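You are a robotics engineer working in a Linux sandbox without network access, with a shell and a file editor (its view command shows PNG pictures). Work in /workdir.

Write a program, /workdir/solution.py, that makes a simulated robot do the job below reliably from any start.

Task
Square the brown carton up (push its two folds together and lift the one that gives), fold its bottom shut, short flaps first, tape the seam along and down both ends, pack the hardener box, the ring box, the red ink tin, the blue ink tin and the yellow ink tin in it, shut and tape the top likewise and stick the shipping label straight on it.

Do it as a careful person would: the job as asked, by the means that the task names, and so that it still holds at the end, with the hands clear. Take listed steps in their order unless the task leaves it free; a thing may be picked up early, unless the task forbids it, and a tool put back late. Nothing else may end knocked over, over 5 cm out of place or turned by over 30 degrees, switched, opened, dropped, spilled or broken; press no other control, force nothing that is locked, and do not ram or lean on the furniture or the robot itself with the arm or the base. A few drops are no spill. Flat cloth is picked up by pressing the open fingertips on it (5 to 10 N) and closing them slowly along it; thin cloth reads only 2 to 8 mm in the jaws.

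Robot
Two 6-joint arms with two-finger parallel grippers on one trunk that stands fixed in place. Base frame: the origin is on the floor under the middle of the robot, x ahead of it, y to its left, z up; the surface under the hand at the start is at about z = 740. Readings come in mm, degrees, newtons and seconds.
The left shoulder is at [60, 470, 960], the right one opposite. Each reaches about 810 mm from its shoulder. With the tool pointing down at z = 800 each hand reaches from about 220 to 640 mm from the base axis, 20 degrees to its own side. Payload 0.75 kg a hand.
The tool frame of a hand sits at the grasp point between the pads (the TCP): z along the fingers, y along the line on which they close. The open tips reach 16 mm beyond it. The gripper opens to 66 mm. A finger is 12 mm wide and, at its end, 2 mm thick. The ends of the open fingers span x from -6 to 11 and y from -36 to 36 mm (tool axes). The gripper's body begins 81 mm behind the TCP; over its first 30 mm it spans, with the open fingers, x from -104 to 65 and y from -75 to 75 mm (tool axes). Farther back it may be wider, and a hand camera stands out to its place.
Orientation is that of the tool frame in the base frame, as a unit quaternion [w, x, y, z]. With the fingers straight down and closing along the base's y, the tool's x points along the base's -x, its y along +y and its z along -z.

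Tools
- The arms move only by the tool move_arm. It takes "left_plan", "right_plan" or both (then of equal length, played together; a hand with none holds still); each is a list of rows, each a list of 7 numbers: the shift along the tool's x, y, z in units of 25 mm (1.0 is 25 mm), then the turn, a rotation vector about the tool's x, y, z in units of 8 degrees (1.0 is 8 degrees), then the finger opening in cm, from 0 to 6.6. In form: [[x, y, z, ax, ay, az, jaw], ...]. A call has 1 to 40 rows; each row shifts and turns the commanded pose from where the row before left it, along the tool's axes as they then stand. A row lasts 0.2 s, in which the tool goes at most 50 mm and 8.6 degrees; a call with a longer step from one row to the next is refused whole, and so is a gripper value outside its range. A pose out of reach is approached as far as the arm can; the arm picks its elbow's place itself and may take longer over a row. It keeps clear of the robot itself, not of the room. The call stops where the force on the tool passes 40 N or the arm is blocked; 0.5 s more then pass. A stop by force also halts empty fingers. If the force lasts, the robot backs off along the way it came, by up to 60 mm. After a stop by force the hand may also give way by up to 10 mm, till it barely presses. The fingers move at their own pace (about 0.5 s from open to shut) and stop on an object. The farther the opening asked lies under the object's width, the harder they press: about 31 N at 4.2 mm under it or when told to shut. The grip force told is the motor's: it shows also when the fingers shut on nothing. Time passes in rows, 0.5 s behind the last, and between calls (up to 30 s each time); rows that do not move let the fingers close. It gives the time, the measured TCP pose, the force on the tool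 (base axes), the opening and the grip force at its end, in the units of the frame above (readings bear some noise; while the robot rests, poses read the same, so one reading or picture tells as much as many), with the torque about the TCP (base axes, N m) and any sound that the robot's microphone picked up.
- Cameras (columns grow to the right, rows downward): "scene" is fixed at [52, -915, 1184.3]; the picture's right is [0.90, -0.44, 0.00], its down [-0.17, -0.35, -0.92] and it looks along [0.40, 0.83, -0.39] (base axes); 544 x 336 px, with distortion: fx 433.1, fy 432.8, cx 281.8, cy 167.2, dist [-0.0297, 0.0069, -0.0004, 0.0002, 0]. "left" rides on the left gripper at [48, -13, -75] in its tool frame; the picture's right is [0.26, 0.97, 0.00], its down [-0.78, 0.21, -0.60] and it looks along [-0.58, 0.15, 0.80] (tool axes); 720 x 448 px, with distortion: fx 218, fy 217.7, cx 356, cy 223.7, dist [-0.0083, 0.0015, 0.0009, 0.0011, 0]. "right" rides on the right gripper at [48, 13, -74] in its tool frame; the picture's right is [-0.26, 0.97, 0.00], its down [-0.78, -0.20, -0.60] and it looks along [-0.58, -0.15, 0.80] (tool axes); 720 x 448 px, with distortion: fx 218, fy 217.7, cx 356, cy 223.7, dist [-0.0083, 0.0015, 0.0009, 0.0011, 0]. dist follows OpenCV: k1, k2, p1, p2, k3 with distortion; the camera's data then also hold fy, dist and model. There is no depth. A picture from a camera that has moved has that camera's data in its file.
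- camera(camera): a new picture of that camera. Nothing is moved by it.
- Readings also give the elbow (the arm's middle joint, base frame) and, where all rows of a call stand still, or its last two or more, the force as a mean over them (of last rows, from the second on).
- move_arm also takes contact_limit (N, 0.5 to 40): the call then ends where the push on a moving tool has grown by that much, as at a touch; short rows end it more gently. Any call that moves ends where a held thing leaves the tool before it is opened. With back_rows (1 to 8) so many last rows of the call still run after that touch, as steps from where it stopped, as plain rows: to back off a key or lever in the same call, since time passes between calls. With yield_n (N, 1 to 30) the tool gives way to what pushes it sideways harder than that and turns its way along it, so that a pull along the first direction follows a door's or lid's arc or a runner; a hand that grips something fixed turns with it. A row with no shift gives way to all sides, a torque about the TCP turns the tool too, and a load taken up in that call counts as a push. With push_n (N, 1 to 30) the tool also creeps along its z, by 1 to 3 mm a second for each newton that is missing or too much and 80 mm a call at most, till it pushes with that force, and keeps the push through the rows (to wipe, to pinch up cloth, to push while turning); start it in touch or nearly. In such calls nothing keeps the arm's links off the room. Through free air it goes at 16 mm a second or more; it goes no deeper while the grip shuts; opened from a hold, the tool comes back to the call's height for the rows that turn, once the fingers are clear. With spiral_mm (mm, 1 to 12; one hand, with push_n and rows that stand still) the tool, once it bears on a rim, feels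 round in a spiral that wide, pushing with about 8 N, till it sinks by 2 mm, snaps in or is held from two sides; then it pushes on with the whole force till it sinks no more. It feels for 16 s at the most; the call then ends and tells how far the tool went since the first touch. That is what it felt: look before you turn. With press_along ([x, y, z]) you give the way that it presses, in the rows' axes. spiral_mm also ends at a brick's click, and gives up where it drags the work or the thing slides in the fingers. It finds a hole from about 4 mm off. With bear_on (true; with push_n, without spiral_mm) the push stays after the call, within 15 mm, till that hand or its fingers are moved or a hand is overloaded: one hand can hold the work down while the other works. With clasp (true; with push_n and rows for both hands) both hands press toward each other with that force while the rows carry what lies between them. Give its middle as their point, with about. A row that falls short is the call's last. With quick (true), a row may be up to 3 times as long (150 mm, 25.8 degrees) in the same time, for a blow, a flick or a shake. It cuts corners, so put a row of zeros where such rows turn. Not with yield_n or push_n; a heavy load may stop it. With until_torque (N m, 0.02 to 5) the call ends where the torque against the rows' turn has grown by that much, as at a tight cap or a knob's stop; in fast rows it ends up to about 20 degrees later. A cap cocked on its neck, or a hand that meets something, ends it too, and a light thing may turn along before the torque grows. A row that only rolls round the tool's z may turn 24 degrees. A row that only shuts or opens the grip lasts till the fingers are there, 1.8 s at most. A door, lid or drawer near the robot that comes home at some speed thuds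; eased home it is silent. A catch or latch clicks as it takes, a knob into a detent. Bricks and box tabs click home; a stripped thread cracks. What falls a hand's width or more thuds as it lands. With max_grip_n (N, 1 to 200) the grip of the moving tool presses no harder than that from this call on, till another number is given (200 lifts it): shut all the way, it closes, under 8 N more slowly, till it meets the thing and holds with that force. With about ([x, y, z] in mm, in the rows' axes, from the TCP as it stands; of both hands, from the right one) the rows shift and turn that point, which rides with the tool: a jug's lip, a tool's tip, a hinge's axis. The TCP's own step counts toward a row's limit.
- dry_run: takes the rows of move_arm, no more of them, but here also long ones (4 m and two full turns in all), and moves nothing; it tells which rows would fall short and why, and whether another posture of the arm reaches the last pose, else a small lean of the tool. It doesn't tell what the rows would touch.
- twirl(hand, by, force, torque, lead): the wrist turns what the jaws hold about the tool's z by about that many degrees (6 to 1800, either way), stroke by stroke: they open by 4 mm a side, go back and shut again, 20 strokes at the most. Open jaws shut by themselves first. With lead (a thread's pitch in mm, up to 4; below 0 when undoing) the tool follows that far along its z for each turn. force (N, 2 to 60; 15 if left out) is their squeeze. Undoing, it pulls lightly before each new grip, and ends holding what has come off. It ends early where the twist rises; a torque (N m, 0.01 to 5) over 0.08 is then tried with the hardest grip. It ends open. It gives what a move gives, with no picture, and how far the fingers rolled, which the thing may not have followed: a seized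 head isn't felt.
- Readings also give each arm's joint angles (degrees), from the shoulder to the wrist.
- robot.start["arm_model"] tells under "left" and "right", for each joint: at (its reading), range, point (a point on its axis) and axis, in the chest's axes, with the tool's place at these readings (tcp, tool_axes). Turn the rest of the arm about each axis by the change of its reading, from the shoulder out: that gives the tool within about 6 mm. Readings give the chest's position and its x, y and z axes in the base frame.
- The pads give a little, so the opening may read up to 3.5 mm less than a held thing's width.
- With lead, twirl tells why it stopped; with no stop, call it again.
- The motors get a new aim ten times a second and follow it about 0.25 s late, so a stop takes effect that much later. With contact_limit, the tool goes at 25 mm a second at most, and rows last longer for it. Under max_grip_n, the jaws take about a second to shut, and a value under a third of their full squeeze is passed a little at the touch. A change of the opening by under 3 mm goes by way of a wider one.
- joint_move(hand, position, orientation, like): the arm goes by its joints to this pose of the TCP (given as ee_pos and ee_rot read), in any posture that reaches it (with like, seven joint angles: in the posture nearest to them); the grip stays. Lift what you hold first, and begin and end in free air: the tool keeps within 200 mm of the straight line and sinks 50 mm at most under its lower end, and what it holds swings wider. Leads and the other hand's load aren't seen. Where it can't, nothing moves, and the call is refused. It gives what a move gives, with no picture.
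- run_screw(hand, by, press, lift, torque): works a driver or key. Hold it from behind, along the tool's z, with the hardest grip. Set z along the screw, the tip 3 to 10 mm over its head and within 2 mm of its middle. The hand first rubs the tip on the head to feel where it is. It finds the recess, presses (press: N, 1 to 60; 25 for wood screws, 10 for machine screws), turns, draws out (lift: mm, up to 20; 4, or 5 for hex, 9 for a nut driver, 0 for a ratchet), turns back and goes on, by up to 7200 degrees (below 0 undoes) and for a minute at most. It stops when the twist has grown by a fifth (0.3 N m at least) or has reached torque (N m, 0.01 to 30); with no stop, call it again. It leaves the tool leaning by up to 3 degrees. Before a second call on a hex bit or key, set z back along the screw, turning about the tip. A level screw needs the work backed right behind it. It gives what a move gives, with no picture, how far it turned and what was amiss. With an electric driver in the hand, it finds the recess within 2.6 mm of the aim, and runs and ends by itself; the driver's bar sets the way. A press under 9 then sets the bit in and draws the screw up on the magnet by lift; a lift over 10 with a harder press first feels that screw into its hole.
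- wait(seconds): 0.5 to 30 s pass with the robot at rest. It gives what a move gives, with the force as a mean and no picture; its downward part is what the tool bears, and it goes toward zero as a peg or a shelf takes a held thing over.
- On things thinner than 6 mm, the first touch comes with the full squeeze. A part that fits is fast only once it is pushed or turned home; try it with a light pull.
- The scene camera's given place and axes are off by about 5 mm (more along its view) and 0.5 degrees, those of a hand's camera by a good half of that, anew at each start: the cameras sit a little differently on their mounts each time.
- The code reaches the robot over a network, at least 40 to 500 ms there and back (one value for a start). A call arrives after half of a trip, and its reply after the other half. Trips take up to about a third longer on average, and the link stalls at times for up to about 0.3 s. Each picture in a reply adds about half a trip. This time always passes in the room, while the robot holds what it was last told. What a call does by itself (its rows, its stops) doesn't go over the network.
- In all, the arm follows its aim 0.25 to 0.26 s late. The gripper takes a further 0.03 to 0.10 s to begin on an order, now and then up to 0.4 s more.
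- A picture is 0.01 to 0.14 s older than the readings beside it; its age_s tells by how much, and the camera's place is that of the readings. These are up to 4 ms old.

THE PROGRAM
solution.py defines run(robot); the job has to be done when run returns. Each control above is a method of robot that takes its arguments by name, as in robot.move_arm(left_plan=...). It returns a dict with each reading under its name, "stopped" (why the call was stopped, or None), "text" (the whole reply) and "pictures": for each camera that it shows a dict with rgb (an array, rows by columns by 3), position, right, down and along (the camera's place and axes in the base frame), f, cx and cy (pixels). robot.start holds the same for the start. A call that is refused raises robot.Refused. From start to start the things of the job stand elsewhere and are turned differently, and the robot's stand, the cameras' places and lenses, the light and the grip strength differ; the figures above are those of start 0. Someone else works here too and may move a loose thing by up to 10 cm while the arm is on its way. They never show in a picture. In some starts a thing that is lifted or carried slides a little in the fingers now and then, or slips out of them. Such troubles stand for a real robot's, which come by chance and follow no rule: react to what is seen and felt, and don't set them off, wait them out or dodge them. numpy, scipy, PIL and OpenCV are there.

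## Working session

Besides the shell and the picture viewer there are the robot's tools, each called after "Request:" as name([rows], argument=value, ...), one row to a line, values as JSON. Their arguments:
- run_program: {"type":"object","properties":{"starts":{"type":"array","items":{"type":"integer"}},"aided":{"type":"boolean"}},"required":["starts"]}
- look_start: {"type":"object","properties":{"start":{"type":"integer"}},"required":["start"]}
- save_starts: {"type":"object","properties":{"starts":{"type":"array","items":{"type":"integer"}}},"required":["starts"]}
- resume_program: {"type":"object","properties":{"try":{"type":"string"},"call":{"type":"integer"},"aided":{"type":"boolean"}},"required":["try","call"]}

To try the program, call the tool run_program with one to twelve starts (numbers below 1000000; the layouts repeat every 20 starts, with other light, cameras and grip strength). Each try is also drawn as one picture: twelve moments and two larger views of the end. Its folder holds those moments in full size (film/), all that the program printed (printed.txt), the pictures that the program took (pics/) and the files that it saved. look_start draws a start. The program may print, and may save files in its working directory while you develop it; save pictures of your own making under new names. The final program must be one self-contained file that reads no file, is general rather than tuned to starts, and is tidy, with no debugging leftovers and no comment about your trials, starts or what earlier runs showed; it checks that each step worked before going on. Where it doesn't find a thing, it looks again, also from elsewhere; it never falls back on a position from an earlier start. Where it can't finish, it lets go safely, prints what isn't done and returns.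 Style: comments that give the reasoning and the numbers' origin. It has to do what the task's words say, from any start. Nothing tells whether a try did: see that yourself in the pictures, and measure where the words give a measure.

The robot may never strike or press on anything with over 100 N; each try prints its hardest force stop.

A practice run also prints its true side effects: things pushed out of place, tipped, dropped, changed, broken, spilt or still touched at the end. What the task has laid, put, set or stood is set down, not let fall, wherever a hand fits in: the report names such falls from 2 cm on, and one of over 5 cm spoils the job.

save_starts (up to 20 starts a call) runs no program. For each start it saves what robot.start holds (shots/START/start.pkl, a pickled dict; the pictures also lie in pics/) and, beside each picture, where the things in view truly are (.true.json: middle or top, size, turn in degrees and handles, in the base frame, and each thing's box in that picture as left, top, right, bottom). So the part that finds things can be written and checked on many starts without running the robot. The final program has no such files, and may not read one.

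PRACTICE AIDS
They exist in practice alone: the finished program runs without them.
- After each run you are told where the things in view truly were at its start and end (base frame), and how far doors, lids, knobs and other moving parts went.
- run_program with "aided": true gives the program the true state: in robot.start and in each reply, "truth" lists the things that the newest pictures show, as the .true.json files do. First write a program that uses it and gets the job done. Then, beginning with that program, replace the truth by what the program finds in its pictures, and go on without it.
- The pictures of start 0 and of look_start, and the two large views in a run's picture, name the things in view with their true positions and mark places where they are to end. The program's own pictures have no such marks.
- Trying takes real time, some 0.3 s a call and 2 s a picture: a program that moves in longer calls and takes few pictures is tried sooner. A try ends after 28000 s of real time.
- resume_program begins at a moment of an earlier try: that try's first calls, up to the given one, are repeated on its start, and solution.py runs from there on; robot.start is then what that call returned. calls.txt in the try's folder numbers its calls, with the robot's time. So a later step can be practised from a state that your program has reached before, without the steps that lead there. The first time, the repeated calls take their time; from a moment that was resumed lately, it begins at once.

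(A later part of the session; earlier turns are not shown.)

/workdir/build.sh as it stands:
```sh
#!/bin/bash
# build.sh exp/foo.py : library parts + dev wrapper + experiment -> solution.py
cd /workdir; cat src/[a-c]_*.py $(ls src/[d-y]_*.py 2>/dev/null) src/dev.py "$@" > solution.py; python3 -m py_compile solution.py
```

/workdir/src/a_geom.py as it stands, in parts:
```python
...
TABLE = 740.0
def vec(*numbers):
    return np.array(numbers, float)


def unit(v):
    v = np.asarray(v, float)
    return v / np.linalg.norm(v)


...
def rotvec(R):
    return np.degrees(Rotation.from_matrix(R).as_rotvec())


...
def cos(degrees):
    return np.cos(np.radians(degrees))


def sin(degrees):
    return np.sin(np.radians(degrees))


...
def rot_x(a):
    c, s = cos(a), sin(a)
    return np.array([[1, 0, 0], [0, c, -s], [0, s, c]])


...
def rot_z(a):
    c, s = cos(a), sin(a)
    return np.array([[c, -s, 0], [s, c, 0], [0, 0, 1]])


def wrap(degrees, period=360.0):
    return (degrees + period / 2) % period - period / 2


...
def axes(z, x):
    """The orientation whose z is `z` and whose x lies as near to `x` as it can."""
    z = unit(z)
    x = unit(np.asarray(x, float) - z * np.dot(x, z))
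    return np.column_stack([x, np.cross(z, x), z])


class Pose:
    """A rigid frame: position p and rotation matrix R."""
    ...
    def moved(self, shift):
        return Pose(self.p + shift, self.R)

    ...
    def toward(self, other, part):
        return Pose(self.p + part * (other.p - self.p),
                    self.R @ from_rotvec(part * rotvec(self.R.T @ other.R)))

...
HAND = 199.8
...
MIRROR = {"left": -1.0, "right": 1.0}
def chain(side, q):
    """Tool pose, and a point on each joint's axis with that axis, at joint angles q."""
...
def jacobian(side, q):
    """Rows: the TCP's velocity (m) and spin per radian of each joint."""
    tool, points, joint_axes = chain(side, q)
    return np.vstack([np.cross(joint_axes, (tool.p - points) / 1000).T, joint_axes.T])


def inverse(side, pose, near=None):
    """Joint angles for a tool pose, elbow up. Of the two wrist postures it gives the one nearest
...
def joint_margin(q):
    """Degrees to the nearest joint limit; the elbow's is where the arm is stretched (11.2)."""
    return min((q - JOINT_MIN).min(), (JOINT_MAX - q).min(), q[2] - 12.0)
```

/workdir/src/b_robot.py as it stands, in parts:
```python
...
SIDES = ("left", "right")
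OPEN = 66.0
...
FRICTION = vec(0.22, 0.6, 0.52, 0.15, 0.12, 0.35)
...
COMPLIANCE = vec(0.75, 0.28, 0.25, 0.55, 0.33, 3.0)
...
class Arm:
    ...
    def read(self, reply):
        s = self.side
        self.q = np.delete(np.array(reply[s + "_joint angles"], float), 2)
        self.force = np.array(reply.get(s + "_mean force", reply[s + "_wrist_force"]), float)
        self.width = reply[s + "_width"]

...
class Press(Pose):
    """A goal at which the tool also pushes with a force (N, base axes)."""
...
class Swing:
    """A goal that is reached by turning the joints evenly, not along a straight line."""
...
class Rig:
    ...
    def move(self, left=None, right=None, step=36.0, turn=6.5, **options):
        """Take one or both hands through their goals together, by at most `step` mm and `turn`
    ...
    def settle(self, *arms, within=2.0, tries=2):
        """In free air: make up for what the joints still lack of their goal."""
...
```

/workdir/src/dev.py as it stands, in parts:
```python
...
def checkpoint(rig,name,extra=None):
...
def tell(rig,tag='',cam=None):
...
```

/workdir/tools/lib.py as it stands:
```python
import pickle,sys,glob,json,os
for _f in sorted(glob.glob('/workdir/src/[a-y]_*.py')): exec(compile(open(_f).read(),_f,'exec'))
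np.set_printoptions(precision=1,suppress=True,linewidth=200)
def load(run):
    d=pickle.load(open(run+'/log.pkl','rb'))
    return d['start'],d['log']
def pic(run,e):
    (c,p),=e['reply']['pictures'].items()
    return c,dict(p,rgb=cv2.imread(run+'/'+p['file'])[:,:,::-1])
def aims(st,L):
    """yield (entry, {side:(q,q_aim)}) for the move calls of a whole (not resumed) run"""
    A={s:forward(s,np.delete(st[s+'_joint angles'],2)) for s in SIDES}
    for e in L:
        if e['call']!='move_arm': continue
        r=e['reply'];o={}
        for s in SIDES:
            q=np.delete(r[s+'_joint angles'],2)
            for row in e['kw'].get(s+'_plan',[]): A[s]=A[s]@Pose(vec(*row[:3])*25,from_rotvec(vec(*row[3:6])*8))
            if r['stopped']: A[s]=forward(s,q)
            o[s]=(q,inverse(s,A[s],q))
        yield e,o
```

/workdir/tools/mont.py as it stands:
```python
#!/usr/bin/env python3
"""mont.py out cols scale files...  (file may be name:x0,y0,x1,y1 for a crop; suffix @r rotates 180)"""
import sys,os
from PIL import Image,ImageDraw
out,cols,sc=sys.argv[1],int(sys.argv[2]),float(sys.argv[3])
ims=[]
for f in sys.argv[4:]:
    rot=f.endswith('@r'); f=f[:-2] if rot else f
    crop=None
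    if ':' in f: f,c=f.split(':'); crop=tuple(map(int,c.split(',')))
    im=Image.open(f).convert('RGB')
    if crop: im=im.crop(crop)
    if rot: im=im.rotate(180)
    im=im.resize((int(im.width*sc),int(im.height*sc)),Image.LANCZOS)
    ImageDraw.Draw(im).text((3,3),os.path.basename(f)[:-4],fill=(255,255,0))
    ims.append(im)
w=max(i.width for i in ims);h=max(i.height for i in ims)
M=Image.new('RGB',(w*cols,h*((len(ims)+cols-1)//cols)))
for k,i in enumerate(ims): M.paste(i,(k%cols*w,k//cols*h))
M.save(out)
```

Request:
resume_program(try="018_start4", call=44, aided=true)

```text
start 4: the program ran to its end; ended at 91 s after 30 calls; force stops 3, the hardest at 50 N; side effects: none; picture: runs/020_start4/film.png
truly, at the start (base frame, mm): brown carton middle [380.0, -120.0, 742.0], turned -90.0 degrees; hardener box middle [410.0, 270.0, 756.0], turned -79.0 degrees; brown carton inside top [335.0, -120.0, 823.0], turned -90.0 degrees; ring box middle [417.0, 52.0, 752.0], turned -160.0 degrees; ink tin middle [311.0, 64.0, 760.0], turned -128.0 degrees; ink tin middle [278.0, 140.0, 760.0], turned -2.0 degrees; ink tin middle [495.0, 233.0, 760.0], turned 157.0 degrees; shipping label middle [520.0, 110.0, 815.0], turned -90.0 degrees; brown carton left bottom flap middle [293.0, -90.0, 748.0], turned to 0.0 degrees (shut 90.0, open 0.0); brown carton left wall middle [380.0, -90.0, 748.0], turned to 2.0 degrees (shut 90.0, open 0.0); brown carton front bottom flap middle [289.0, -120.0, 742.0], turned to 0.0 degrees (shut 90.0, open 0.0); brown carton left top flap middle [467.0, -90.0, 748.0], turned to 0.0 degrees (shut 90.0, open 0.0); brown carton back bottom flap middle [289.0, -280.0, 751.0], turned to 0.0 degrees (shut 90.0,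 open 0.0); brown carton front top flap middle [471.0, -120.0, 742.0], turned to 0.0 degrees (shut 90.0, open 0.0); brown carton back wall middle [380.0, -280.0, 751.0], turned to 178.0 degrees (shut 90.0, open 0.0); brown carton right bottom flap middle [293.0, -310.0, 745.0], turned to -0.0 degrees (shut 90.0, open 0.0)
truly, at the end (base frame, mm): brown carton middle [384.0, -262.0, 742.0], turned -89.0 degrees; hardener box middle [410.0, 270.0, 756.0], turned -79.0 degrees; ink tin middle [278.0, 140.0, 760.0], turned -2.0 degrees; brown carton right wall middle [386.0, -373.0, 824.0], turned to 90.4 degrees (shut 90.0, open 0.0); brown carton right bottom flap middle [299.0, -375.0, 824.0], turned to 0.6 degrees (shut 90.0, open 0.0); brown carton right top flap middle [474.0, -371.0, 824.0], turned to -0.0 degrees (shut 90.0, open 0.0); brown carton back wall middle [384.0, -261.0, 905.0], turned to 89.6 degrees (shut 90.0, open 0.0); brown carton back bottom flap middle [293.0, -263.0, 906.0], turned to -0.2 degrees (shut 90.0, open 0.0); brown carton back top flap middle [475.0, -259.0, 905.0], turned to 0.0 degrees (shut 90.0, open 0.0); red tape gun middle [409.0, -526.0, 769.0], turned 10.0 degrees; brown carton front bottom flap middle [293.0, -264.0, 742.0], turned to 0.8 degrees (shut 90.0, open 0.0); brown carton front top flap middle [475.0, -260.0, 742.0], turned to 0.1 degrees (shut 90.0, open 0.0); brown carton left wall middle [382.0, -149.0, 824.0], turned to 90.4 degrees (shut 90.0, open 0.0); brown carton left bottom flap middle [294.0, -151.0, 824.0], turned to -0.4 degrees (shut 90.0, open 0.0); brown carton left top flap middle [469.0, -147.0, 824.0], turned to 0.0 degrees (shut 90.0, open 0.0)
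truly, parts that move: brown carton left bottom flap turns from 90 (shut) to 0 (open) degrees: 0 at the start, -0.4 to 0 on the way, -0.4 at the end; brown carton left wall turns from 90 (shut) to 0 (open) degrees: 2 at the start, 2 to 135 on the way, 90.4 at the end; brown carton front bottom flap turns from 90 (shut) to 0 (open) degrees: 0 at the start, 0 to 0.8 on the way, 0.8 at the end; brown carton left top flap turns from 90 (shut) to 0 (open) degrees: 0 at the start, 0 to 0 on the way, 0 at the end; brown carton back bottom flap turns from 90 (shut) to 0 (open) degrees: 0 at the start, -0.2 to 0 on the way, -0.2 at the end; brown carton front top flap turns from 90 (shut) to 0 (open) degrees: 0 at the start, 0 to 0.1 on the way, 0.1 at the end; brown carton back wall turns from 90 (shut) to 0 (open) degrees: 178 at the start, 45 to 178 on the way, 89.6 at the end; brown carton right bottom flap turns from 90 (shut) to 0 (open) degrees: -0 at the start, -0 to 0.6 on the way, 0.6 at the end
 -0.5  0.8] F[ 4. -3.  1.] w66 R err[ 5.1 -5.4  5.5] F[-3. -4.  8.] w66 | C[387, -197, 742] y-91 t0 W 84/84 B -0 1 1 -0 T 0 -0 0 0
[50] a105: L err[ 0.  -0.3  1.4] F[ 4. -4.  0.] w66 R err[ 4.7  0.2 10.1] F[-6. -1. 14.] w66 | C[387, -197, 742] y-91 t0 W 101/101 B -0 1 1 -0 T 0 -0 0 0
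[52] a120: L err[-0.3  0.1  0.9] F[ 3. -3.  0.] w66 R err[ 5.7  5.3 12. ] F[-2.  2. 11.] w66 | C[387, -197, 742] y-91 t0 W 117/117 B -0 1 1 -0 T 0 -0 0 0
[54] a135: L err[-0.3  0.1  0.9] F[ 2. -3.  1.] w66 R err[ 6.8 -3.4  8.5] F[-5. -6. 10.] w66 | C[387, -224, 742] y-91 t0 W 135/135 B -0 1 1 -0 T 0 -0 0 0
[55] stopped: stopped in row 4 (right hand): the force on the tool passed its limit at 49 N (the readings are from after the stop); the commanded pose is now the measured one
[56] a150: L err[0. 0. 0.] F[0. 0. 0.] w66 R err[0. 0. 0.] F[-0.  0.  3.] w66 | C[387, -224, 742] y-91 t0 W 135/135 B -0 1 1 -0 T 0 -0 0 0
[57] stopped: stopped in row 5 (right hand): the force on the tool passed its limit at 50 N (the readings are from after the stop); the commanded pose is now the measured one
[58] a165: L err[0. 0. 0.] F[0. 1. 0.] w66 R err[0. 0. 0.] F[-0.  0.  1.] w66 | C[388, -224, 742] y-91 t0 W 135/135 B -0 1 1 -0 T 0 -0 0 0
CHECKPOINT flat call 59 t=58.6
[60] stopped: stopped in row 4 (right hand): the force on the tool passed its limit at 47 N (the readings are from after the stop); the commanded pose is now the measured one
[61] a150: L err[0. 0. 0.] F[-1. -0. -0.] w66 R err[0. 0. 0.] F[-0. -2.  1.] w66 | C[388, -224, 742] y-91 t0 W 135/135 B -0 1 1 -0 T 0 -0 0 0
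[63] a130: L err[0. 0. 0.] F[0. 0. 0.] w66 R err[ 4.9 -1.7  3.5] F[3. 4. 0.] w66 | C[385, -260, 742] y-89 t0 W 130/130 B -0 1 1 -0 T 0 -0 0 0
[65] a110: L err[-0.5 -0.5  0. ] F[0. 0. 0.] w66 R err[ 4.7 -3.7  2.1] F[ 4.  3. -1.] w66 | C[384, -262, 742] y-89 t0 W 110/110 B -0 1 1 -0 T 0 -0 0 0
[67] a95: L err[-0.5 -0.5  0. ] F[-1.  1.  0.] w66 R err[ 3.9 -2.8  2.1] F[ 4.  2. -0.] w66 | C[384, -262, 742] y-89 t0 W 95/95 B -0 1 1 -0 T 0 -0 0 0
[69] a80: L err[-0.5 -0.5  0. ] F[-0.  0.  0.] w66 R err[ 3.4 -2.4  2.2] F[ 3.  3. -1.] w66 | C[384, -262, 742] y-89 t0 W 90/90 B -0 1 1 -0 T 0 -0 0 0
[71] free: L err[-0.5 -0.5  0. ] F[-0.  1. -1.] w66 R err[ 2.3 -3.8  2.4] F[-0.  0. -2.] w66 | C[384, -262, 742] y-89 t0 W 90/90 B -0 1 1 -0 T 0 -0 0 0
[73] later: L err[-0.5 -0.5  0. ] F[-0.  1. -1.] w66 R err[ 2.3 -3.8  2.4] F[-0.  0. -2.] w66 | C[384, -262, 742] y-89 t0 W 90/90 B -0 1 1 -0 T 0 -0 0 0
CHECKPOINT free call 74 t=90.9
```

```bash
cd /workdir
cat > src/d_room.py <<'E'


# ----------------------------------------------------------------------------------------------
# Clearance: the arms are sets of balls, everything else a set of blocks.
# ----------------------------------------------------------------------------------------------

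def block(frame, x, y, z):
    """A block from its extents along a frame's axes, as (pose of its middle, half sizes)."""
    low, high = np.sort(np.array([x, y, z], float), axis=1).T
    return frame @ Pose((low + high) / 2), (high - low) / 2


TABLE_BLOCK = block(Pose(), (0, 1500), (-1500, 1500), (TABLE - 300, TABLE))
STAND_BLOCK = block(Pose(), (-300, 170), (-700, 700), (500, 833))


def hand_balls(side, opening):
    """x, y, z and radius in the tool frame, measured in pictures of one hand by the other.
    The first FINGER_BALLS of them are the fingers."""
    balls = []
    for z, half_width, r in ((12, 7, 2.5), (3, 10, 4), (-10, 14, 6.5), (-28, 20, 10), (-52, 27, 14)):
        balls += [(a * (half_width - r), b * (opening / 2 + r), z, r) for a in (-1, 1) for b in (-1, 1)]
    balls += [(x, y, -86, 14) for x in (-7, 7) for y in np.linspace(-65, 65, 9)]
    balls += [(x, y, z, 16) for x, z in ((-99, -111), (-104, -119), (-76, -122), (-78, -129)) for y in (-11, 11)]
    balls += [(-52, 0, -125, 16), (-12, 0, -115, 33), (30, 0, -90, 12), (52, 13 * MIRROR[side], -82, 14),
              (0, 0, -160, 38), (0, 0, -HAND, 40)]
    return np.array(balls, float)


FINGER_BALLS = 20


def arm_balls(side, q, opening, held=None):
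    """The balls of the hand, of what it holds and of the two links, in the base frame."""
    tool, points, _ = chain(side, q)
    balls = hand_balls(side, opening)
    if held is not None:
        balls = np.vstack([balls, held])
    links = np.vstack([np.linspace(points[3], points[2], 7)[1:], np.linspace(points[2], points[1], 6)[1:4]])
    return np.vstack([np.column_stack([tool @ balls[:, :3], balls[:, 3]]),
                      np.column_stack([links, np.full(len(links), 40.0)])])


def gap_to_blocks(balls, blocks):
    if not blocks:
        return np.inf
    middles = np.array([pose.p for pose, _ in blocks])
    turns = np.array([pose.R for pose, _ in blocks])
    halves = np.array([half for _, half in blocks])
    beyond = np.abs((balls[None, :, :3] - middles[:, None]) @ turns) - halves[:, None]
    distance = np.linalg.norm(np.maximum(beyond, 0), axis=2) + np.minimum(beyond.max(2), 0)
    return (distance - balls[:, 3]).min()


def gap_between(balls, others):
    distance = np.linalg.norm(balls[:, None, :3] - others[None, :, :3], axis=2)
    return (distance - balls[:, None, 3] - others[None, :, 3]).min()


def ease(arm, poses, blocks, opening=OPEN, held=None, touched=(), others=None, near=None):
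    """How freely an arm passes through tool poses: the least of its gaps (mm) and joint margins
    (degrees), with the joint angles at the first pose. The fingers may meet the `touched` blocks.
    Of the two wrist postures it takes the better, or the one nearest to `near`."""
    first = inverse(arm.side, poses[0], near)
    flipped = np.r_[first[:3], wrap(first[3] + 180), -first[4], wrap(first[5] + 180)]
    best = None
    for start in ([first, flipped] if near is None else [first]):
        track = [start]
        for pose in poses[1:]:
            q = inverse(arm.side, pose, track[-1])
            track.append(track[-1] + wrap(q - track[-1]))
        # With the wrist straight, its two rolls line up and must spin to follow a small turn.
        margin = min(min(joint_margin(q - arm.offsets) - 4, abs(q[4])) for q in track)
        if best is None or margin > best[0] + 10 or margin > best[0] < 10:
            best = margin, track
    room, track = best
    for q in track:
        if room < -30:
            break
        balls = arm_balls(arm.side, q, opening, held)
        room = min(room, gap_to_blocks(balls, [STAND_BLOCK, *blocks]),
                   gap_to_blocks(balls[FINGER_BALLS:], [TABLE_BLOCK, *touched]))
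        if others is not None:
            room = min(room, gap_between(balls, others) - 10)
    return room, track[0]
E
cat > src/e_carton.py <<'E'


# ----------------------------------------------------------------------------------------------
# The carton. Squared up, its frame sits in its middle: x from the left end wall to the right one,
# z toward its top.
# ----------------------------------------------------------------------------------------------

BOARD = 3.5
HALF_LENGTH, HALF_WIDTH = 113.75, 83.3      # to the walls' outer faces
SHORT_HINGE, LONG_HINGE = 46.5, 50.5        # from the middle to the flaps' creases
FLAP = 80.0


def flap_frame(box, end, outward, angle):
    """A flap's frame: origin in the middle of its crease, x along the crease, y out of its outer
    face, z toward its free edge. `end` is 1 (top) or -1, `outward` its wall's normal in the
    carton's frame, `angle` 0 open and 90 shut."""
    short = abs(outward[0]) > 0.5
    crease = outward * ((HALF_LENGTH if short else HALF_WIDTH) - BOARD / 2)
    along = end * Z * cos(angle) - outward * sin(angle)
    face = outward * cos(angle) + end * Z * sin(angle)
    return box @ Pose(crease + end * (SHORT_HINGE if short else LONG_HINGE) * Z,
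                      np.column_stack([np.cross(face, along), face, along]))


def flap_block(box, end, outward, angle):
    half = 77 if abs(outward[0]) > 0.5 else 110
    return block(flap_frame(box, end, outward, angle), (-half, half), (-BOARD / 2, BOARD / 2), (0, FLAP))


def wall_blocks(box):
    x, y, z = (-HALF_LENGTH, HALF_LENGTH), (-HALF_WIDTH, HALF_WIDTH), (-LONG_HINGE, LONG_HINGE)
    return ([block(box, (s * HALF_LENGTH, s * (HALF_LENGTH - BOARD)), y, z) for s in (-1, 1)]
            + [block(box, x, (s * HALF_WIDTH, s * (HALF_WIDTH - BOARD)), z) for s in (-1, 1)])


def carton_blocks(box, top=(0, 0), bottom=(0, 0)):
    """Walls and flaps; `top` and `bottom` are the angles of the short and of the long flaps."""
    return wall_blocks(box) + [flap_block(box, end, s * outward, angle)
                               for end, angles in ((1, top), (-1, bottom))
                               for outward, angle in zip((X, Y), angles) for s in (-1, 1)]
E
cat > exp/e14.py <<'E'

RESUME='020_start4/ck_free.pkl'
def at(p,R,c): return Pose(p-R@vec(*c),R)
def true_box(rig):
    T=rig.robot.truth; c=lambda n: vec(*T['brown carton'+n]['centre'])
    x=unit(c(' right wall')-c(' left wall')); mid=(c(' right wall')+c(' left wall'))/2
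    z=c(' right top flap')+c(' left top flap')-c(' right bottom flap')-c(' left bottom flap')
    y=mid-c(' back wall')
    return Pose(mid,axes(np.cross(x,y),x))
ITEMS=[block(Pose([546,110,740]),(-60,60),(-60,60),(0,76)),block(Pose([409,-526,740],rot_z(10)),(-154,154),(-63,63),(0,58)),block(Pose([350,150,740]),(-120,120),(-135,150),(0,40))]
def roll(rig,B0,B1,F=6):
    path=[B0,B0.moved(Z*25)]
    for t in np.linspace(0,1,7)[1:-1]:
        b=B0.toward(B1,t); b.p[2]=TABLE+18+abs(b.R[2,1])*HALF_WIDTH+abs(b.R[2,2])*130.5; path.append(b)
    path+=[B1.moved(Z*18),B1]
    grips={}
    for arm,s in ((rig.left,-1),(rig.right,1)):
        c=[]
        for beta in (25,35,45,52):
            for t in (0.3,0.4,0.5,0.6,0.7):
                up=B0.toward(B1,t).R[2]
                g=at(s*HALF_LENGTH*X,axes(-s*X*cos(beta)-up*sin(beta),-up),(-6,0,16))
                e,q=min(ease(arm,[b@g for b in path],ITEMS),ease(arm,[B0@g],[],touched=carton_blocks(B0)),key=lambda a:a[0])
                c.append((e,beta,t,g,q))
        e,beta,t,g,q=max(c,key=lambda a:a[0]); print(arm.side,e,beta,t,q); grips[arm.side]=(g,q,s)
    def both(b,F=0,back=0): return {k:Press((b@g).moved(b.R[:,0]*s*back),-s*F*b.R[:,0]) for k,(g,q,s) in grips.items()}
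    rig.move(**{k:Swing(p.moved(Z*110),grips[k][1]) for k,p in both(B0,0,45).items()})
    rig.move(**both(B0,0,20)); rig.settle(rig.left,rig.right)
    rig.move(**both(B0,F),step=5); tell(rig,'clasp','scene')
    rig.move(**{k:[both(b,F)[k] for b in path[1:5]] for k in SIDES},step=15,turn=4); tell(rig,'mid','scene')
    rig.move(**{k:[both(b,F)[k] for b in path[5:-1]] for k in SIDES},step=15,turn=4); tell(rig,'over','scene'); b=true_box(rig); print(b.p,path[-2].p,rotvec(b.R@B1.R.T))
    rig.move(**both(B1,F),step=4); tell(rig,'down','scene')
    rig.move(**both(B1,0,15),step=4);rig.move(**{k:p.moved(Z*30) for k,p in both(B1,0,60).items()}); tell(rig,'free','scene left right'); b=true_box(rig); print(b.p,B1.p,rotvec(b.R@B1.R.T))
def main(rig,st):
    L,R=rig.left,rig.right
    B0=true_box(rig); B0=Pose([*B0.p[:2],TABLE+HALF_WIDTH],rot_z(-89)@rot_x(-90)); print(B0.p,B0.R)
    B1=Pose([380,-210,TABLE+130.5],rot_z(-60)@rot_x(180))
    roll(rig,B0,B1)
    checkpoint(rig,'stood')
E
./build.sh exp/e14.py; tools/mock.py
```

```text
[ 384.  -261.   823.3] [[ 0.  0.  1.]
 [-1.  0.  0.]
 [ 0. -1.  0.]]
left 13.961921018282524 52 0.4 [ 66.2  51.2  65.9 -39.7  20.8  -2.1]
right -1.5611576780103604 52 0.7 [-16.   28.6 151.7 -61.2 -70.3 -71.9]
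[ 384. -261.  824.] [ 380.  -210.   888.5] [ 24.3 -87.5 -22.7]
Traceback (most recent call last):
  File "solution.py", line 641, in run
    try: main(rig,st)
         ~~~~^^^^^^^^
  File "solution.py", line 689, in main
    roll(rig,B0,B1)
    ~~~~^^^^^^^^^^^
  File "solution.py", line 684, in roll
    rig.move(**both(B1,0,15),step=4);rig.move(**{k:p.moved(Z*30) for k,p in both(B1,0,60).items()}); tell(rig,'free','scene left right'); b=true_box(rig); print(b.p,B1.p,rotvec(b.R@B1.R.T))
                                     ~~~~~~~~^^^^^^^^^^^^^^^^^^^^^^^^^^^^^^^^^^^^^^^^^^^^^^^^^^^^^^
  File "solution.py", line 328, in move
    raise Trouble(f"the {arm.side} arm does not reach {forward(arm.side, worst).p.round()} ({worst.round()})")
sol.Trouble: the right arm does not reach [ 487. -373.  909.] ([   1.   45.   61. -151. -111.   74.])

mock: robot time 21 s, cpu 0.4 s
```

```bash
cd /workdir && sed -i 's/;rig.move(\*\*{k:p.moved(Z\*30) for k,p in both(B1,0,60).items()});/;/; s/rot_z(-60)@rot_x(180)/rot_z(-70)@rot_x(180)/' exp/e14.py && ./build.sh exp/e14.py; tools/mock.py
```

```text
[ 384.  -261.   823.3] [[ 0.  0.  1.]
 [-1.  0.  0.]
 [ 0. -1.  0.]]
left 13.188342485725286 52 0.4 [ 65.9  50.9  67.1 -40.9  18.7  -1. ]
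right 6.305970217652444 45 0.7 [-18.7  30.5 147.9 -70.1 -71.4 -68.2]
[ 384. -261.  824.] [ 380.  -210.   888.5] [ 16.5 -88.8 -14.9]
[ 384. -261.  824.] [ 380.  -210.   870.5] [ 16.5 -88.8 -14.9]
CHECKPOINT stood call 83 t=20.800000000000004
mock: robot time 21 s, cpu 0.3 s
```

Request:
resume_program(try="020_start4", call=74, aided=true)

```text
start 4: the program ran to its end; ended at 112 s after 17 calls; force stops 3, the hardest at 50 N; side effects: sp carton back bottom is still touched; picture: runs/021_start4/film.png
truly, at the start (base frame, mm): brown carton middle [380.0, -120.0, 742.0], turned -90.0 degrees; hardener box middle [410.0, 270.0, 756.0], turned -79.0 degrees; brown carton inside top [335.0, -120.0, 823.0], turned -90.0 degrees; ring box middle [417.0, 52.0, 752.0], turned -160.0 degrees; ink tin middle [311.0, 64.0, 760.0], turned -128.0 degrees; ink tin middle [278.0, 140.0, 760.0], turned -2.0 degrees; ink tin middle [495.0, 233.0, 760.0], turned 157.0 degrees; shipping label middle [520.0, 110.0, 815.0], turned -90.0 degrees; brown carton left bottom flap middle [293.0, -90.0, 748.0], turned to 0.0 degrees (shut 90.0, open 0.0); brown carton left wall middle [380.0, -90.0, 748.0], turned to 2.0 degrees (shut 90.0, open 0.0); brown carton front bottom flap middle [289.0, -120.0, 742.0], turned to 0.0 degrees (shut 90.0, open 0.0); brown carton left top flap middle [467.0, -90.0, 748.0], turned to 0.0 degrees (shut 90.0, open 0.0); brown carton back bottom flap middle [289.0, -280.0, 751.0], turned to 0.0 degrees (shut 90.0, open 0.0); brown carton front top flap middle [471.0, -120.0, 742.0], turned to 0.0 degrees (shut 90.0, open 0.0); brown carton back wall middle [380.0, -280.0, 751.0], turned to 178.0 degrees (shut 90.0,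 open 0.0); brown carton right bottom flap middle [293.0, -310.0, 745.0], turned to -0.0 degrees (shut 90.0, open 0.0)
truly, at the end (base frame, mm): brown carton middle [388.0, -237.0, 742.0], turned -82.0 degrees; ink tin middle [278.0, 140.0, 760.0], turned -2.0 degrees; brown carton left wall middle [367.0, -95.0, 817.0], turned to 112.7 degrees (shut 90.0, open 0.0); brown carton right wall middle [398.0, -317.0, 819.0], turned to 112.7 degrees (shut 90.0, open 0.0); brown carton left bottom flap middle [281.0, -107.0, 816.0], turned to -0.4 degrees (shut 90.0, open 0.0); brown carton right top flap middle [485.0, -304.0, 819.0], turned to -0.0 degrees (shut 90.0, open 0.0); brown carton back wall middle [378.0, -175.0, 893.0], turned to 67.3 degrees (shut 90.0, open 0.0); brown carton back bottom flap middle [287.0, -188.0, 892.0], turned to 0.7 degrees (shut 90.0, open 0.0); brown carton left top flap middle [454.0, -83.0, 818.0], turned to 0.0 degrees (shut 90.0, open 0.0); brown carton right bottom flap middle [312.0, -328.0, 817.0], turned to 0.6 degrees (shut 90.0, open 0.0); brown carton back top flap middle [468.0, -163.0, 894.0], turned to 0.0 degrees (shut 90.0, open 0.0); brown carton front top flap middle [478.0, -224.0, 744.0], turned to 1.1 degrees (shut 90.0, open 0.0); red tape gun middle [409.0, -526.0, 769.0], turned 10.0 degrees; brown carton front bottom flap middle [297.0, -249.0, 742.0], turned to 0.9 degrees (shut 90.0, open 0.0); carton leaflet middle [779.0, -220.0, 873.0], turned -90.0 degrees
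truly, parts that move: brown carton left bottom flap turns from 90 (shut) to 0 (open) degrees: 0 at the start, -0.4 to 0 on the way, -0.4 at the end; brown carton left wall turns from 90 (shut) to 0 (open) degrees: 2 at the start, 2 to 135 on the way, 112.7 at the end; brown carton front bottom flap turns from 90 (shut) to 0 (open) degrees: 0 at the start, 0 to 0.9 on the way, 0.9 at the end; brown carton left top flap turns from 90 (shut) to 0 (open) degrees: 0 at the start, 0 to 0 on the way, 0 at the end; brown carton back bottom flap turns from 90 (shut) to 0 (open) degrees: 0 at the start, -0.2 to 0.7 on the way, 0.7 at the end; brown carton front top flap turns from 90 (shut) to 0 (open) degrees: 0 at the start, 0 to 1.2 on the way, 1.1 at the end; brown carton back wall turns from 90 (shut) to 0 (open) degrees: 178 at the start, 45 to 178 on the way, 67.3 at the end; brown carton right bottom flap turns from 90 (shut) to 0 (open) degrees: -0 at the start, -0 to 0.6 on the way, 0.6 at the end
[ 384.  -261.   823.3] [[ 0.  0.  1.]
 [-1.  0.  0.]
 [ 0. -1.  0.]]
left 13.188342485725286 52 0.4 [ 65.9  50.9  67.1 -40.9  18.7  -1. ]
right 6.305970217652444 45 0.7 [-18.7  30.5 147.9 -70.1 -71.4 -68.2]
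[80] clasp: L err[-9.1 -6.1  4.6] F[-2.  9.  2.] w66 R err[-1.   2.4  3.2] F[ 0. -5. -2.] w66 | C[385, -263, 742] y-88 t0 W 89/89 B -0 1 1 -0 T 0 -0 0 0
[82] mid: L err[-4.7 -4.2 -0.9] F[-1.  1. -2.] w66 R err[-2.1  1.  -0.9] F[-3. -1. -0.] w66 | C[394, -236, 742] y-84 t0 W 89/89 B -0 1 1 -0 T 0 -0 0 0
[84] over: L err[-0.8 -1.2  0. ] F[-0. -2.  1.] w66 R err[0.4 1.2 0.1] F[-4. -1. -0.] w66 | C[388, -237, 742] y-82 t0 W 105/105 B -0 1 1 -0 T 0 -0 1 0
[ 385.  -216.5  820.5] [ 380.  -210.   888.5] [ 21.4 -87.7  -9.4]
[86] down: L err[ 1.  -0.5  8. ] F[-1.  5.  7.] w66 R err[-0.4  0.2  1.6] F[ 1. -3.  6.] w66 | C[388, -236, 742] y-82 t0 W 106/106 B -0 1 1 0 T 0 -0 1 0
[90] free: L err[1.6 0.4 2.1] F[ 3. -3.  1.] w66 R err[ 3.8 -7.5 -0.7] F[-6. -0.  1.] w66 | C[388, -237, 742] y-82 t1 W 113/113 B -0 1 1 1 T 0 -0 1 0
[ 382.5 -206.   818. ] [ 380.  -210.   870.5] [ 21.4 -87.8  -9. ]
CHECKPOINT stood call 91 t=112.2
```

```bash
cd /workdir/runs/021_start4; python3 ../../tools/mont.py ../../tmp/m2.png 3 1.5 $(for f in c080_scene.png c082_scene.png c084_scene.png; do echo $f:100,0,480,336; done)
```

```text
(no output)
```

View /workdir/tmp/m2.png

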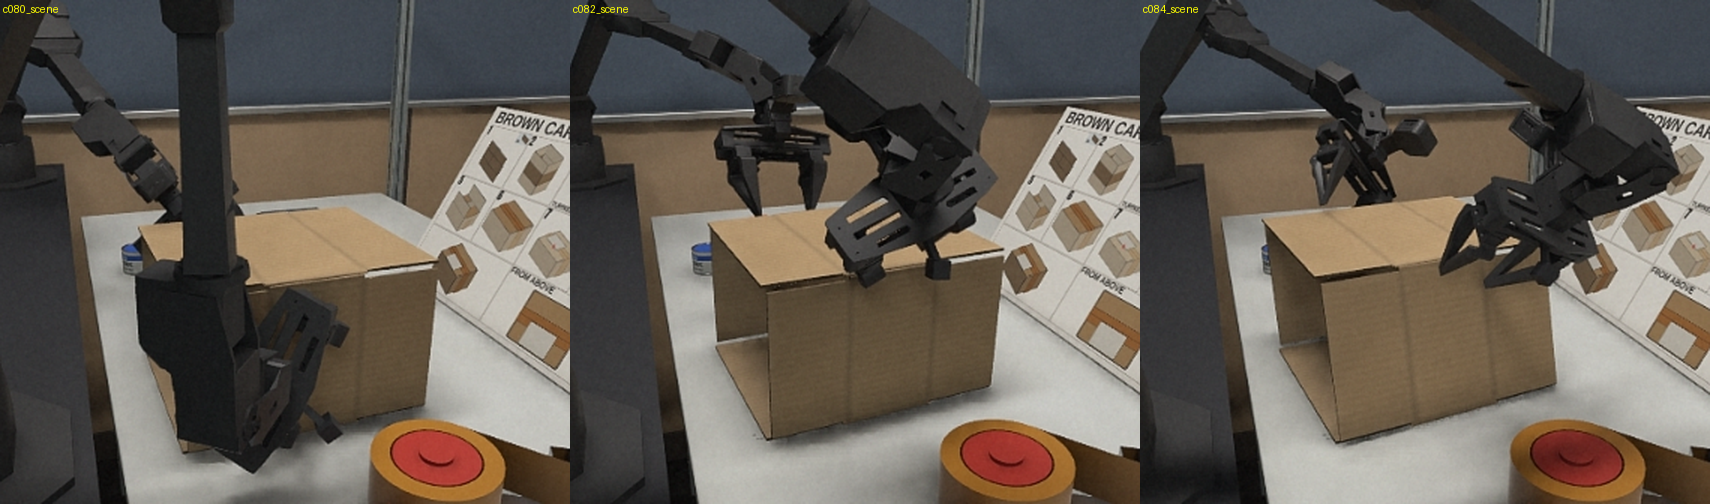

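```bash
cd /workdir && cat > tmp/k.py <<'E'
exec(open('tools/lib.py').read())
st,L=load('runs/021_start4')
for e in L:
    if e['call']!='move_arm': continue
    r=e['reply']; s=f"{e['n']} {len(e['kw'].get('left_plan',[]))}"
    for k in SIDES:
        q=np.delete(r[k+'_joint angles'],2); J=jacobian(k,q); C=J[:3]@np.diag(np.radians(COMPLIANCE))@J[:3].T*1000
        s+=f"  {q} F{np.array(r[k+'_wrist_force'])} Cy{C[1]} dead{np.abs(J[1])@np.radians(FRICTION)*1000:.1f}"
    print(s)
E
python3 tmp/k.py
```

```text
75 20  [ 64.9  33.9  76.9 -31.2  24.8 -17.2] F[-3.   5.1  0. ] Cy[ 2.2  1.6 -0.6] dead3.7  [-30.2   2.9 145.4 -90.  -68.  -36.2] F[1.7 0.  0.4] Cy[-0.4  1.7 -0.1] dead3.3
76 4  [ 65.8  48.4  72.4 -49.1  17.3   2.4] F[-0.8  4.8  2.4] Cy[ 2.3  1.8 -0.9] dead5.2  [-23.8  30.9 145.3 -74.4 -69.9 -65.6] F[-1.2  0.4  1.2] Cy[-0.6  1.7 -0.1] dead3.6
77 2  [ 65.9  48.5  72.7 -50.   17.    3.7] F[ 1.5 -3.8 -2.4] Cy[ 2.3  1.8 -0.9] dead5.2  [-24.   31.4 145.9 -74.1 -69.7 -66.2] F[ 2.8  0.  -0.9] Cy[-0.6  1.7 -0.1] dead3.6
78 2  [ 66.1  48.3  73.4 -52.4  16.6   6. ] F[ 3.3 -6.2 -2.9] Cy[ 2.3  1.8 -0.9] dead5.2  [-24.6  30.6 145.9 -74.6 -69.5 -66.6] F[ 0.2  0.3 -3.3] Cy[-0.6  1.7 -0.1] dead3.7
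79 5  [ 67.9  51.2  66.1 -45.6  19.8  -0.7] F[-2.1  9.3  1.5] Cy[ 2.4  1.7 -0.9] dead4.9  [-19.4  30.4 147.4 -69.2 -69.9 -67.9] F[ 0.3 -5.  -1.8] Cy[-0.7  1.6 -0.1] dead3.3
81 14  [ 58.1  44.6  59.1  26.6  45.8 -36.9] F[-1.1  1.2 -1.7] Cy[ 2.1  1.4 -0.6] dead3.8  [  -6.6    6.6  121.9 -125.7  -61.2   34.6] F[-3.1 -1.2 -0.2] Cy[-0.5  1.8  0.1] dead2.2
83 12  [ 49.1  50.4  61.6  64.3  63.3 -34.9] F[-0.1 -2.1  1.1] Cy[ 1.8  1.2 -0.5] dead3.5  [   2.4   34.    86.5 -141.6  -93.8   76. ] F[-4.2 -1.2 -0.2] Cy[-0.6  2.1  0.2] dead2.0
85 5  [ 48.8  51.5  62.   65.9  63.  -37.3] F[-1.1  4.6  6.7] Cy[ 1.8  1.2 -0.5] dead3.6  [   2.3   35.9   86.9 -141.8  -92.5   74.4] F[ 0.7 -3.   5.5] Cy[-0.6  2.1  0.2] dead2.0
87 4  [ 48.1  49.2  67.7  67.2  62.4 -40.9] F[ 3.4 -3.   1.1] Cy[ 1.7  1.2 -0.6] dead3.7  [  -0.5   36.9   85.2 -143.1  -93.5   73.6] F[-5.6 -0.4  1.2] Cy[-0.5  2.2  0.1] dead1.9
91 1  [ 48.   49.1  67.8  67.1  62.5 -40.9] F[ 2.5 -1.7  2.2] Cy[ 1.7  1.2 -0.6] dead3.7  [  -0.5   37.    85.1 -143.1  -93.5   73.5] F[-3.8  0.9  0.4] Cy[-0.5  2.2  0.1] dead1.9
```

```bash
cd /workdir && python3 - <<'E'
s=open('exp/e14.py').read()
s=s.replace("F=6)","F=11)").replace("at(s*HALF_LENGTH*X","at(s*(HALF_LENGTH-4)*X").replace("both(B1,0,15)","both(B1,0,22)")
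s=s.replace("rig.move(**both(B0,F),step=5); tell(rig,'clasp','scene')","rig.move(**both(B0,0),step=5); rig.move(**both(B0,F),step=5); tell(rig,'clasp','scene'); rig.move(**both(path[1],F),step=10); tell(rig,'lift','scene')")
s=s.replace("path[1:5]","path[2:5]").replace("    rig.move(**both(B1,0,22)","    rig.move(**both(B1,0)); rig.move(**both(B1,0,22)")
open('exp/e14.py','w').write(s)
E
./build.sh exp/e14.py; tools/mock.py | tail -2
```

```text
CHECKPOINT stood call 86 t=25.0
mock: robot time 25 s, cpu 0.3 s
```

Request:
resume_program(try="020_start4", call=74, aided=true)

```text
start 4: the program ran to its end; ended at 116 s after 21 calls; force stops 0; side effects: none; picture: runs/022_start4/film.png
truly, at the start (base frame, mm): brown carton middle [380.0, -120.0, 742.0], turned -90.0 degrees; hardener box middle [410.0, 270.0, 756.0], turned -79.0 degrees; brown carton inside top [335.0, -120.0, 823.0], turned -90.0 degrees; ring box middle [417.0, 52.0, 752.0], turned -160.0 degrees; ink tin middle [311.0, 64.0, 760.0], turned -128.0 degrees; ink tin middle [278.0, 140.0, 760.0], turned -2.0 degrees; ink tin middle [495.0, 233.0, 760.0], turned 157.0 degrees; shipping label middle [520.0, 110.0, 815.0], turned -90.0 degrees; brown carton left bottom flap middle [293.0, -90.0, 748.0], turned to 0.0 degrees (shut 90.0, open 0.0); brown carton left wall middle [380.0, -90.0, 748.0], turned to 2.0 degrees (shut 90.0, open 0.0); brown carton front bottom flap middle [289.0, -120.0, 742.0], turned to 0.0 degrees (shut 90.0, open 0.0); brown carton left top flap middle [467.0, -90.0, 748.0], turned to 0.0 degrees (shut 90.0, open 0.0); brown carton back bottom flap middle [289.0, -280.0, 751.0], turned to 0.0 degrees (shut 90.0, open 0.0); brown carton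 front top flap middle [471.0, -120.0, 742.0], turned to 0.0 degrees (shut 90.0, open 0.0); brown carton back wall middle [380.0, -280.0, 751.0], turned to 178.0 degrees (shut 90.0, open 0.0); brown carton right bottom flap middle [293.0, -310.0, 745.0], turned to -0.0 degrees (shut 90.0, open 0.0)
truly, at the end (base frame, mm): brown carton middle [371.0, -188.0, 742.0], turned -78.0 degrees; brown carton left wall middle [351.0, -97.0, 822.0], turned to 76.4 degrees (shut 90.0, open 0.0); brown carton right wall middle [398.0, -315.0, 821.0], turned to 76.4 degrees (shut 90.0, open 0.0); brown carton right top flap middle [484.0, -297.0, 821.0], turned to -0.0 degrees (shut 90.0, open 0.0); brown carton left bottom flap middle [266.0, -115.0, 822.0], turned to -0.4 degrees (shut 90.0, open 0.0); brown carton left top flap middle [437.0, -78.0, 822.0], turned to 0.0 degrees (shut 90.0, open 0.0); brown carton right bottom flap middle [313.0, -333.0, 821.0], turned to 1.3 degrees (shut 90.0, open 0.0); brown carton back wall middle [379.0, -224.0, 901.0], turned to 103.6 degrees (shut 90.0, open 0.0); brown carton back top flap middle [468.0, -205.0, 901.0], turned to 0.0 degrees (shut 90.0, open 0.0); brown carton back bottom flap middle [289.0, -243.0, 901.0], turned to -0.2 degrees (shut 90.0, open 0.0); red tape gun middle [409.0, -526.0, 769.0], turned 10.0 degrees; brown carton front bottom flap middle [281.0, -207.0, 742.0], turned to 0.8 degrees (shut 90.0, open 0.0); carton leaflet middle [779.0, -220.0, 873.0], turned -90.0 degrees
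truly, parts that move: brown carton left bottom flap turns from 90 (shut) to 0 (open) degrees: 0 at the start, -0.4 to 0 on the way, -0.4 at the end; brown carton left wall turns from 90 (shut) to 0 (open) degrees: 2 at the start, 2 to 90.4 on the way, 76.4 at the end; brown carton front bottom flap turns from 90 (shut) to 0 (open) degrees: 0 at the start, 0 to 0.8 on the way, 0.8 at the end; brown carton left top flap turns from 90 (shut) to 0 (open) degrees: 0 at the start, 0 to 0 on the way, 0 at the end; brown carton back bottom flap turns from 90 (shut) to 0 (open) degrees: 0 at the start, -0.2 to 0 on the way, -0.2 at the end; brown carton front top flap turns from 90 (shut) to 0 (open) degrees: 0 at the start, 0 to 0.1 on the way, 0.1 at the end; brown carton back wall turns from 90 (shut) to 0 (open) degrees: 178 at the start, 89.6 to 178 on the way, 103.6 at the end; brown carton right bottom flap turns from 90 (shut) to 0 (open) degrees: -0 at the start, -0 to 1.4 on the way, 1.3 at the end
[ 384.  -261.   823.3] [[ 0.  0.  1.]
 [-1.  0.  0.]
 [ 0. -1.  0.]]
left 12.375800288496023 52 0.4 [ 66.   51.6  65.6 -39.8  19.3  -2.2]
right 6.676028440431665 45 0.7 [-17.7  30.5 148.2 -69.  -71.4 -68.4]
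[81] clasp: L err[-0.  -1.1  2.7] F[-1. 15.  2.] w66 R err[ 1.3 -0.3  2.2] F[  1. -11.  -1.] w66 | C[384, -263, 742] y-88 t0 W 90/90 B -0 1 1? -0 T 0 -0 0? 0?
[83] lift: L err[-3.2 -1.8 -2.7] F[-0.  9. -3.] w66 R err[0.1 0.8 1.4] F[  2. -10.  -3.] w66 | C[383, -262, 754] y-88 t7 W 83/83 B -0 1 1? -0 T 0 -0 0? 0?
[85] mid: L err[-8.1 -8.3  6.8] F[-3.  6. -3.] w66 R err[-4.1  6.7 -1.3] F[-3. -2. -0.] w66 | C[389, -212, 776] y-78 t18 W 63/63 B -0 1 1? -0 T 0 -0 0? 0
[87] over: L err[ 2.6 -3.9  7.9] F[0. 1. 2.] w66 R err[-2.1  8.6 -1.2] F[-5. -3. -0.] w66 | C[377, -187, 770] y-75 t15 W 64/64 B -0 1 1? -0 T 0 -0 0? 0
[ 380.5 -201.   850. ] [ 380.  -210.   888.5] [ 16.3 -88.8   7.8]
[89] down: L err[ 2.7 -4.   8.9] F[1. 0. 4.] w66 R err[-3.6  8.6 -1.9] F[ 1. -2.  1.] w66 | C[374, -186, 768] y-76 t14 W 62/62 B -0 1 1? -0 T 0 -0 0? 0
[94] free: L err[ 0.6 -0.6 -5.3] F[ 5. -6. -2.] w66 R err[ 4.4 -8.2 -1.4] F[-6.  0.  1.] w66 | C[371, -188, 742] y-78 t0 W 76/76 B -0 1 1 -0 T 0 -0 0? 0
[ 374.5 -206.   821.5] [ 380.  -210.   870.5] [ 25.  -86.1  -6.4]
CHECKPOINT stood call 95 t=116.3
```

```bash
cd /workdir/runs/022_start4; python3 ../../tools/mont.py ../../tmp/m2.png 3 1.5 $(for f in c083_scene.png c085_scene.png c087_scene.png; do echo $f:100,0,480,336; done)
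```

```text
(no output)
```

View /workdir/tmp/m2.png

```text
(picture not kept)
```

```bash
cd /workdir && python3 - <<'E'
s=open('exp/e14.py').read()
s=s.replace("tell(rig,'clasp','scene'); rig.move(**both(path[1],F),step=10); tell(rig,'lift','scene')","tell(rig,'clasp','left right scene'); checkpoint(rig,'clasp'); rig.move(**both(path[1],F),step=4); tell(rig,'lift','left right scene'); return")
open('exp/e15.py','w').write(s)
E
./build.sh exp/e15.py; tools/mock.py | tail -2
```

```text
CHECKPOINT stood call 81 t=14.200000000000003
mock: robot time 14 s, cpu 0.2 s
```

Request:
resume_program(try="020_start4", call=74, aided=true)

```text
start 4: the program ran to its end; ended at 107 s after 15 calls; force stops 0; side effects: sp carton right is still touched; sp carton left is still touched; picture: runs/023_start4/film.png
truly, at the start (base frame, mm): brown carton middle [380.0, -120.0, 742.0], turned -90.0 degrees; hardener box middle [410.0, 270.0, 756.0], turned -79.0 degrees; brown carton inside top [335.0, -120.0, 823.0], turned -90.0 degrees; ring box middle [417.0, 52.0, 752.0], turned -160.0 degrees; ink tin middle [311.0, 64.0, 760.0], turned -128.0 degrees; ink tin middle [278.0, 140.0, 760.0], turned -2.0 degrees; ink tin middle [495.0, 233.0, 760.0], turned 157.0 degrees; shipping label middle [520.0, 110.0, 815.0], turned -90.0 degrees; brown carton left bottom flap middle [293.0, -90.0, 748.0], turned to 0.0 degrees (shut 90.0, open 0.0); brown carton left wall middle [380.0, -90.0, 748.0], turned to 2.0 degrees (shut 90.0, open 0.0); brown carton front bottom flap middle [289.0, -120.0, 742.0], turned to 0.0 degrees (shut 90.0, open 0.0); brown carton left top flap middle [467.0, -90.0, 748.0], turned to 0.0 degrees (shut 90.0, open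 0.0); brown carton back bottom flap middle [289.0, -280.0, 751.0], turned to 0.0 degrees (shut 90.0, open 0.0); brown carton front top flap middle [471.0, -120.0, 742.0], turned to 0.0 degrees (shut 90.0, open 0.0); brown carton back wall middle [380.0, -280.0, 751.0], turned to 178.0 degrees (shut 90.0, open 0.0); brown carton right bottom flap middle [293.0, -310.0, 745.0], turned to -0.0 degrees (shut 90.0, open 0.0)
truly, at the end (base frame, mm): brown carton middle [383.0, -262.0, 754.0], turned -89.0 degrees; brown carton right wall middle [386.0, -373.0, 848.0], turned to 83.0 degrees (shut 90.0, open 0.0); brown carton left wall middle [381.0, -151.0, 824.0], turned to 83.0 degrees (shut 90.0, open 0.0); brown carton right bottom flap middle [298.0, -375.0, 848.0], turned to 0.6 degrees (shut 90.0, open 0.0); brown carton left bottom flap middle [293.0, -153.0, 824.0], turned to -0.4 degrees (shut 90.0, open 0.0); brown carton right top flap middle [473.0, -371.0, 848.0], turned to -0.0 degrees (shut 90.0, open 0.0); brown carton left top flap middle [468.0, -149.0, 824.0], turned to 0.0 degrees (shut 90.0, open 0.0); brown carton back wall middle [383.0, -263.0, 918.0], turned to 97.0 degrees (shut 90.0, open 0.0); brown carton back bottom flap middle [292.0, -265.0, 918.0], turned to -0.2 degrees (shut 90.0, open 0.0); red tape gun middle [409.0, -526.0, 769.0], turned 10.0 degrees; brown carton back top flap middle [474.0, -261.0, 918.0], turned to 0.0 degrees (shut 90.0, open 0.0); brown carton front bottom flap middle [292.0, -264.0, 754.0], turned to 0.8 degrees (shut 90.0, open 0.0); brown carton front top flap middle [474.0, -259.0, 754.0], turned to 0.1 degrees (shut 90.0, open 0.0); label feeder middle [546.0, 110.0, 777.0], turned -90.0 degrees;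 carton leaflet middle [779.0, -220.0, 873.0], turned -90.0 degrees
truly, parts that move: brown carton left bottom flap turns from 90 (shut) to 0 (open) degrees: 0 at the start, -0.4 to 0 on the way, -0.4 at the end; brown carton left wall turns from 90 (shut) to 0 (open) degrees: 2 at the start, 2 to 90.4 on the way, 83 at the end; brown carton front bottom flap turns from 90 (shut) to 0 (open) degrees: 0 at the start, 0 to 0.8 on the way, 0.8 at the end; brown carton left top flap turns from 90 (shut) to 0 (open) degrees: 0 at the start, 0 to 0 on the way, 0 at the end; brown carton back bottom flap turns from 90 (shut) to 0 (open) degrees: 0 at the start, -0.2 to 0 on the way, -0.2 at the end; brown carton front top flap turns from 90 (shut) to 0 (open) degrees: 0 at the start, 0 to 0.1 on the way, 0.1 at the end; brown carton back wall turns from 90 (shut) to 0 (open) degrees: 178 at the start, 89.6 to 178 on the way, 97 at the end; brown carton right bottom flap turns from 90 (shut) to 0 (open) degrees: -0 at the start, -0 to 0.6 on the way, 0.6 at the end
[ 384.  -261.   823.3] [[ 0.  0.  1.]
 [-1.  0.  0.]
 [ 0. -1.  0.]]
left 12.375800288496023 52 0.4 [ 66.   51.6  65.6 -39.8  19.3  -2.2]
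right 6.676028440431665 45 0.7 [-17.7  30.5 148.2 -69.  -71.4 -68.4]
[83] clasp: L err[ 0.8 -0.8  3.3] F[-1. 15.  0.] w66 R err[ 0.8 -0.   3.1] F[ -1. -11.  -0.] w66 | C[384, -263, 742] y-88 t0 W 90/90 B -0 1 1 -0 T 0 -0 0 0
CHECKPOINT clasp call 84 t=103.6
[88] lift: L err[-1.  -1.1 -4.1] F[ 1.  8. -3.] w66 R err[0.3 1.3 1.9] F[  2. -10.  -3.] w66 | C[383, -262, 754] y-89 t6 W 83/83 B -0 1 1 -0 T 0 -0 0 0
CHECKPOINT stood call 89 t=106.9
```

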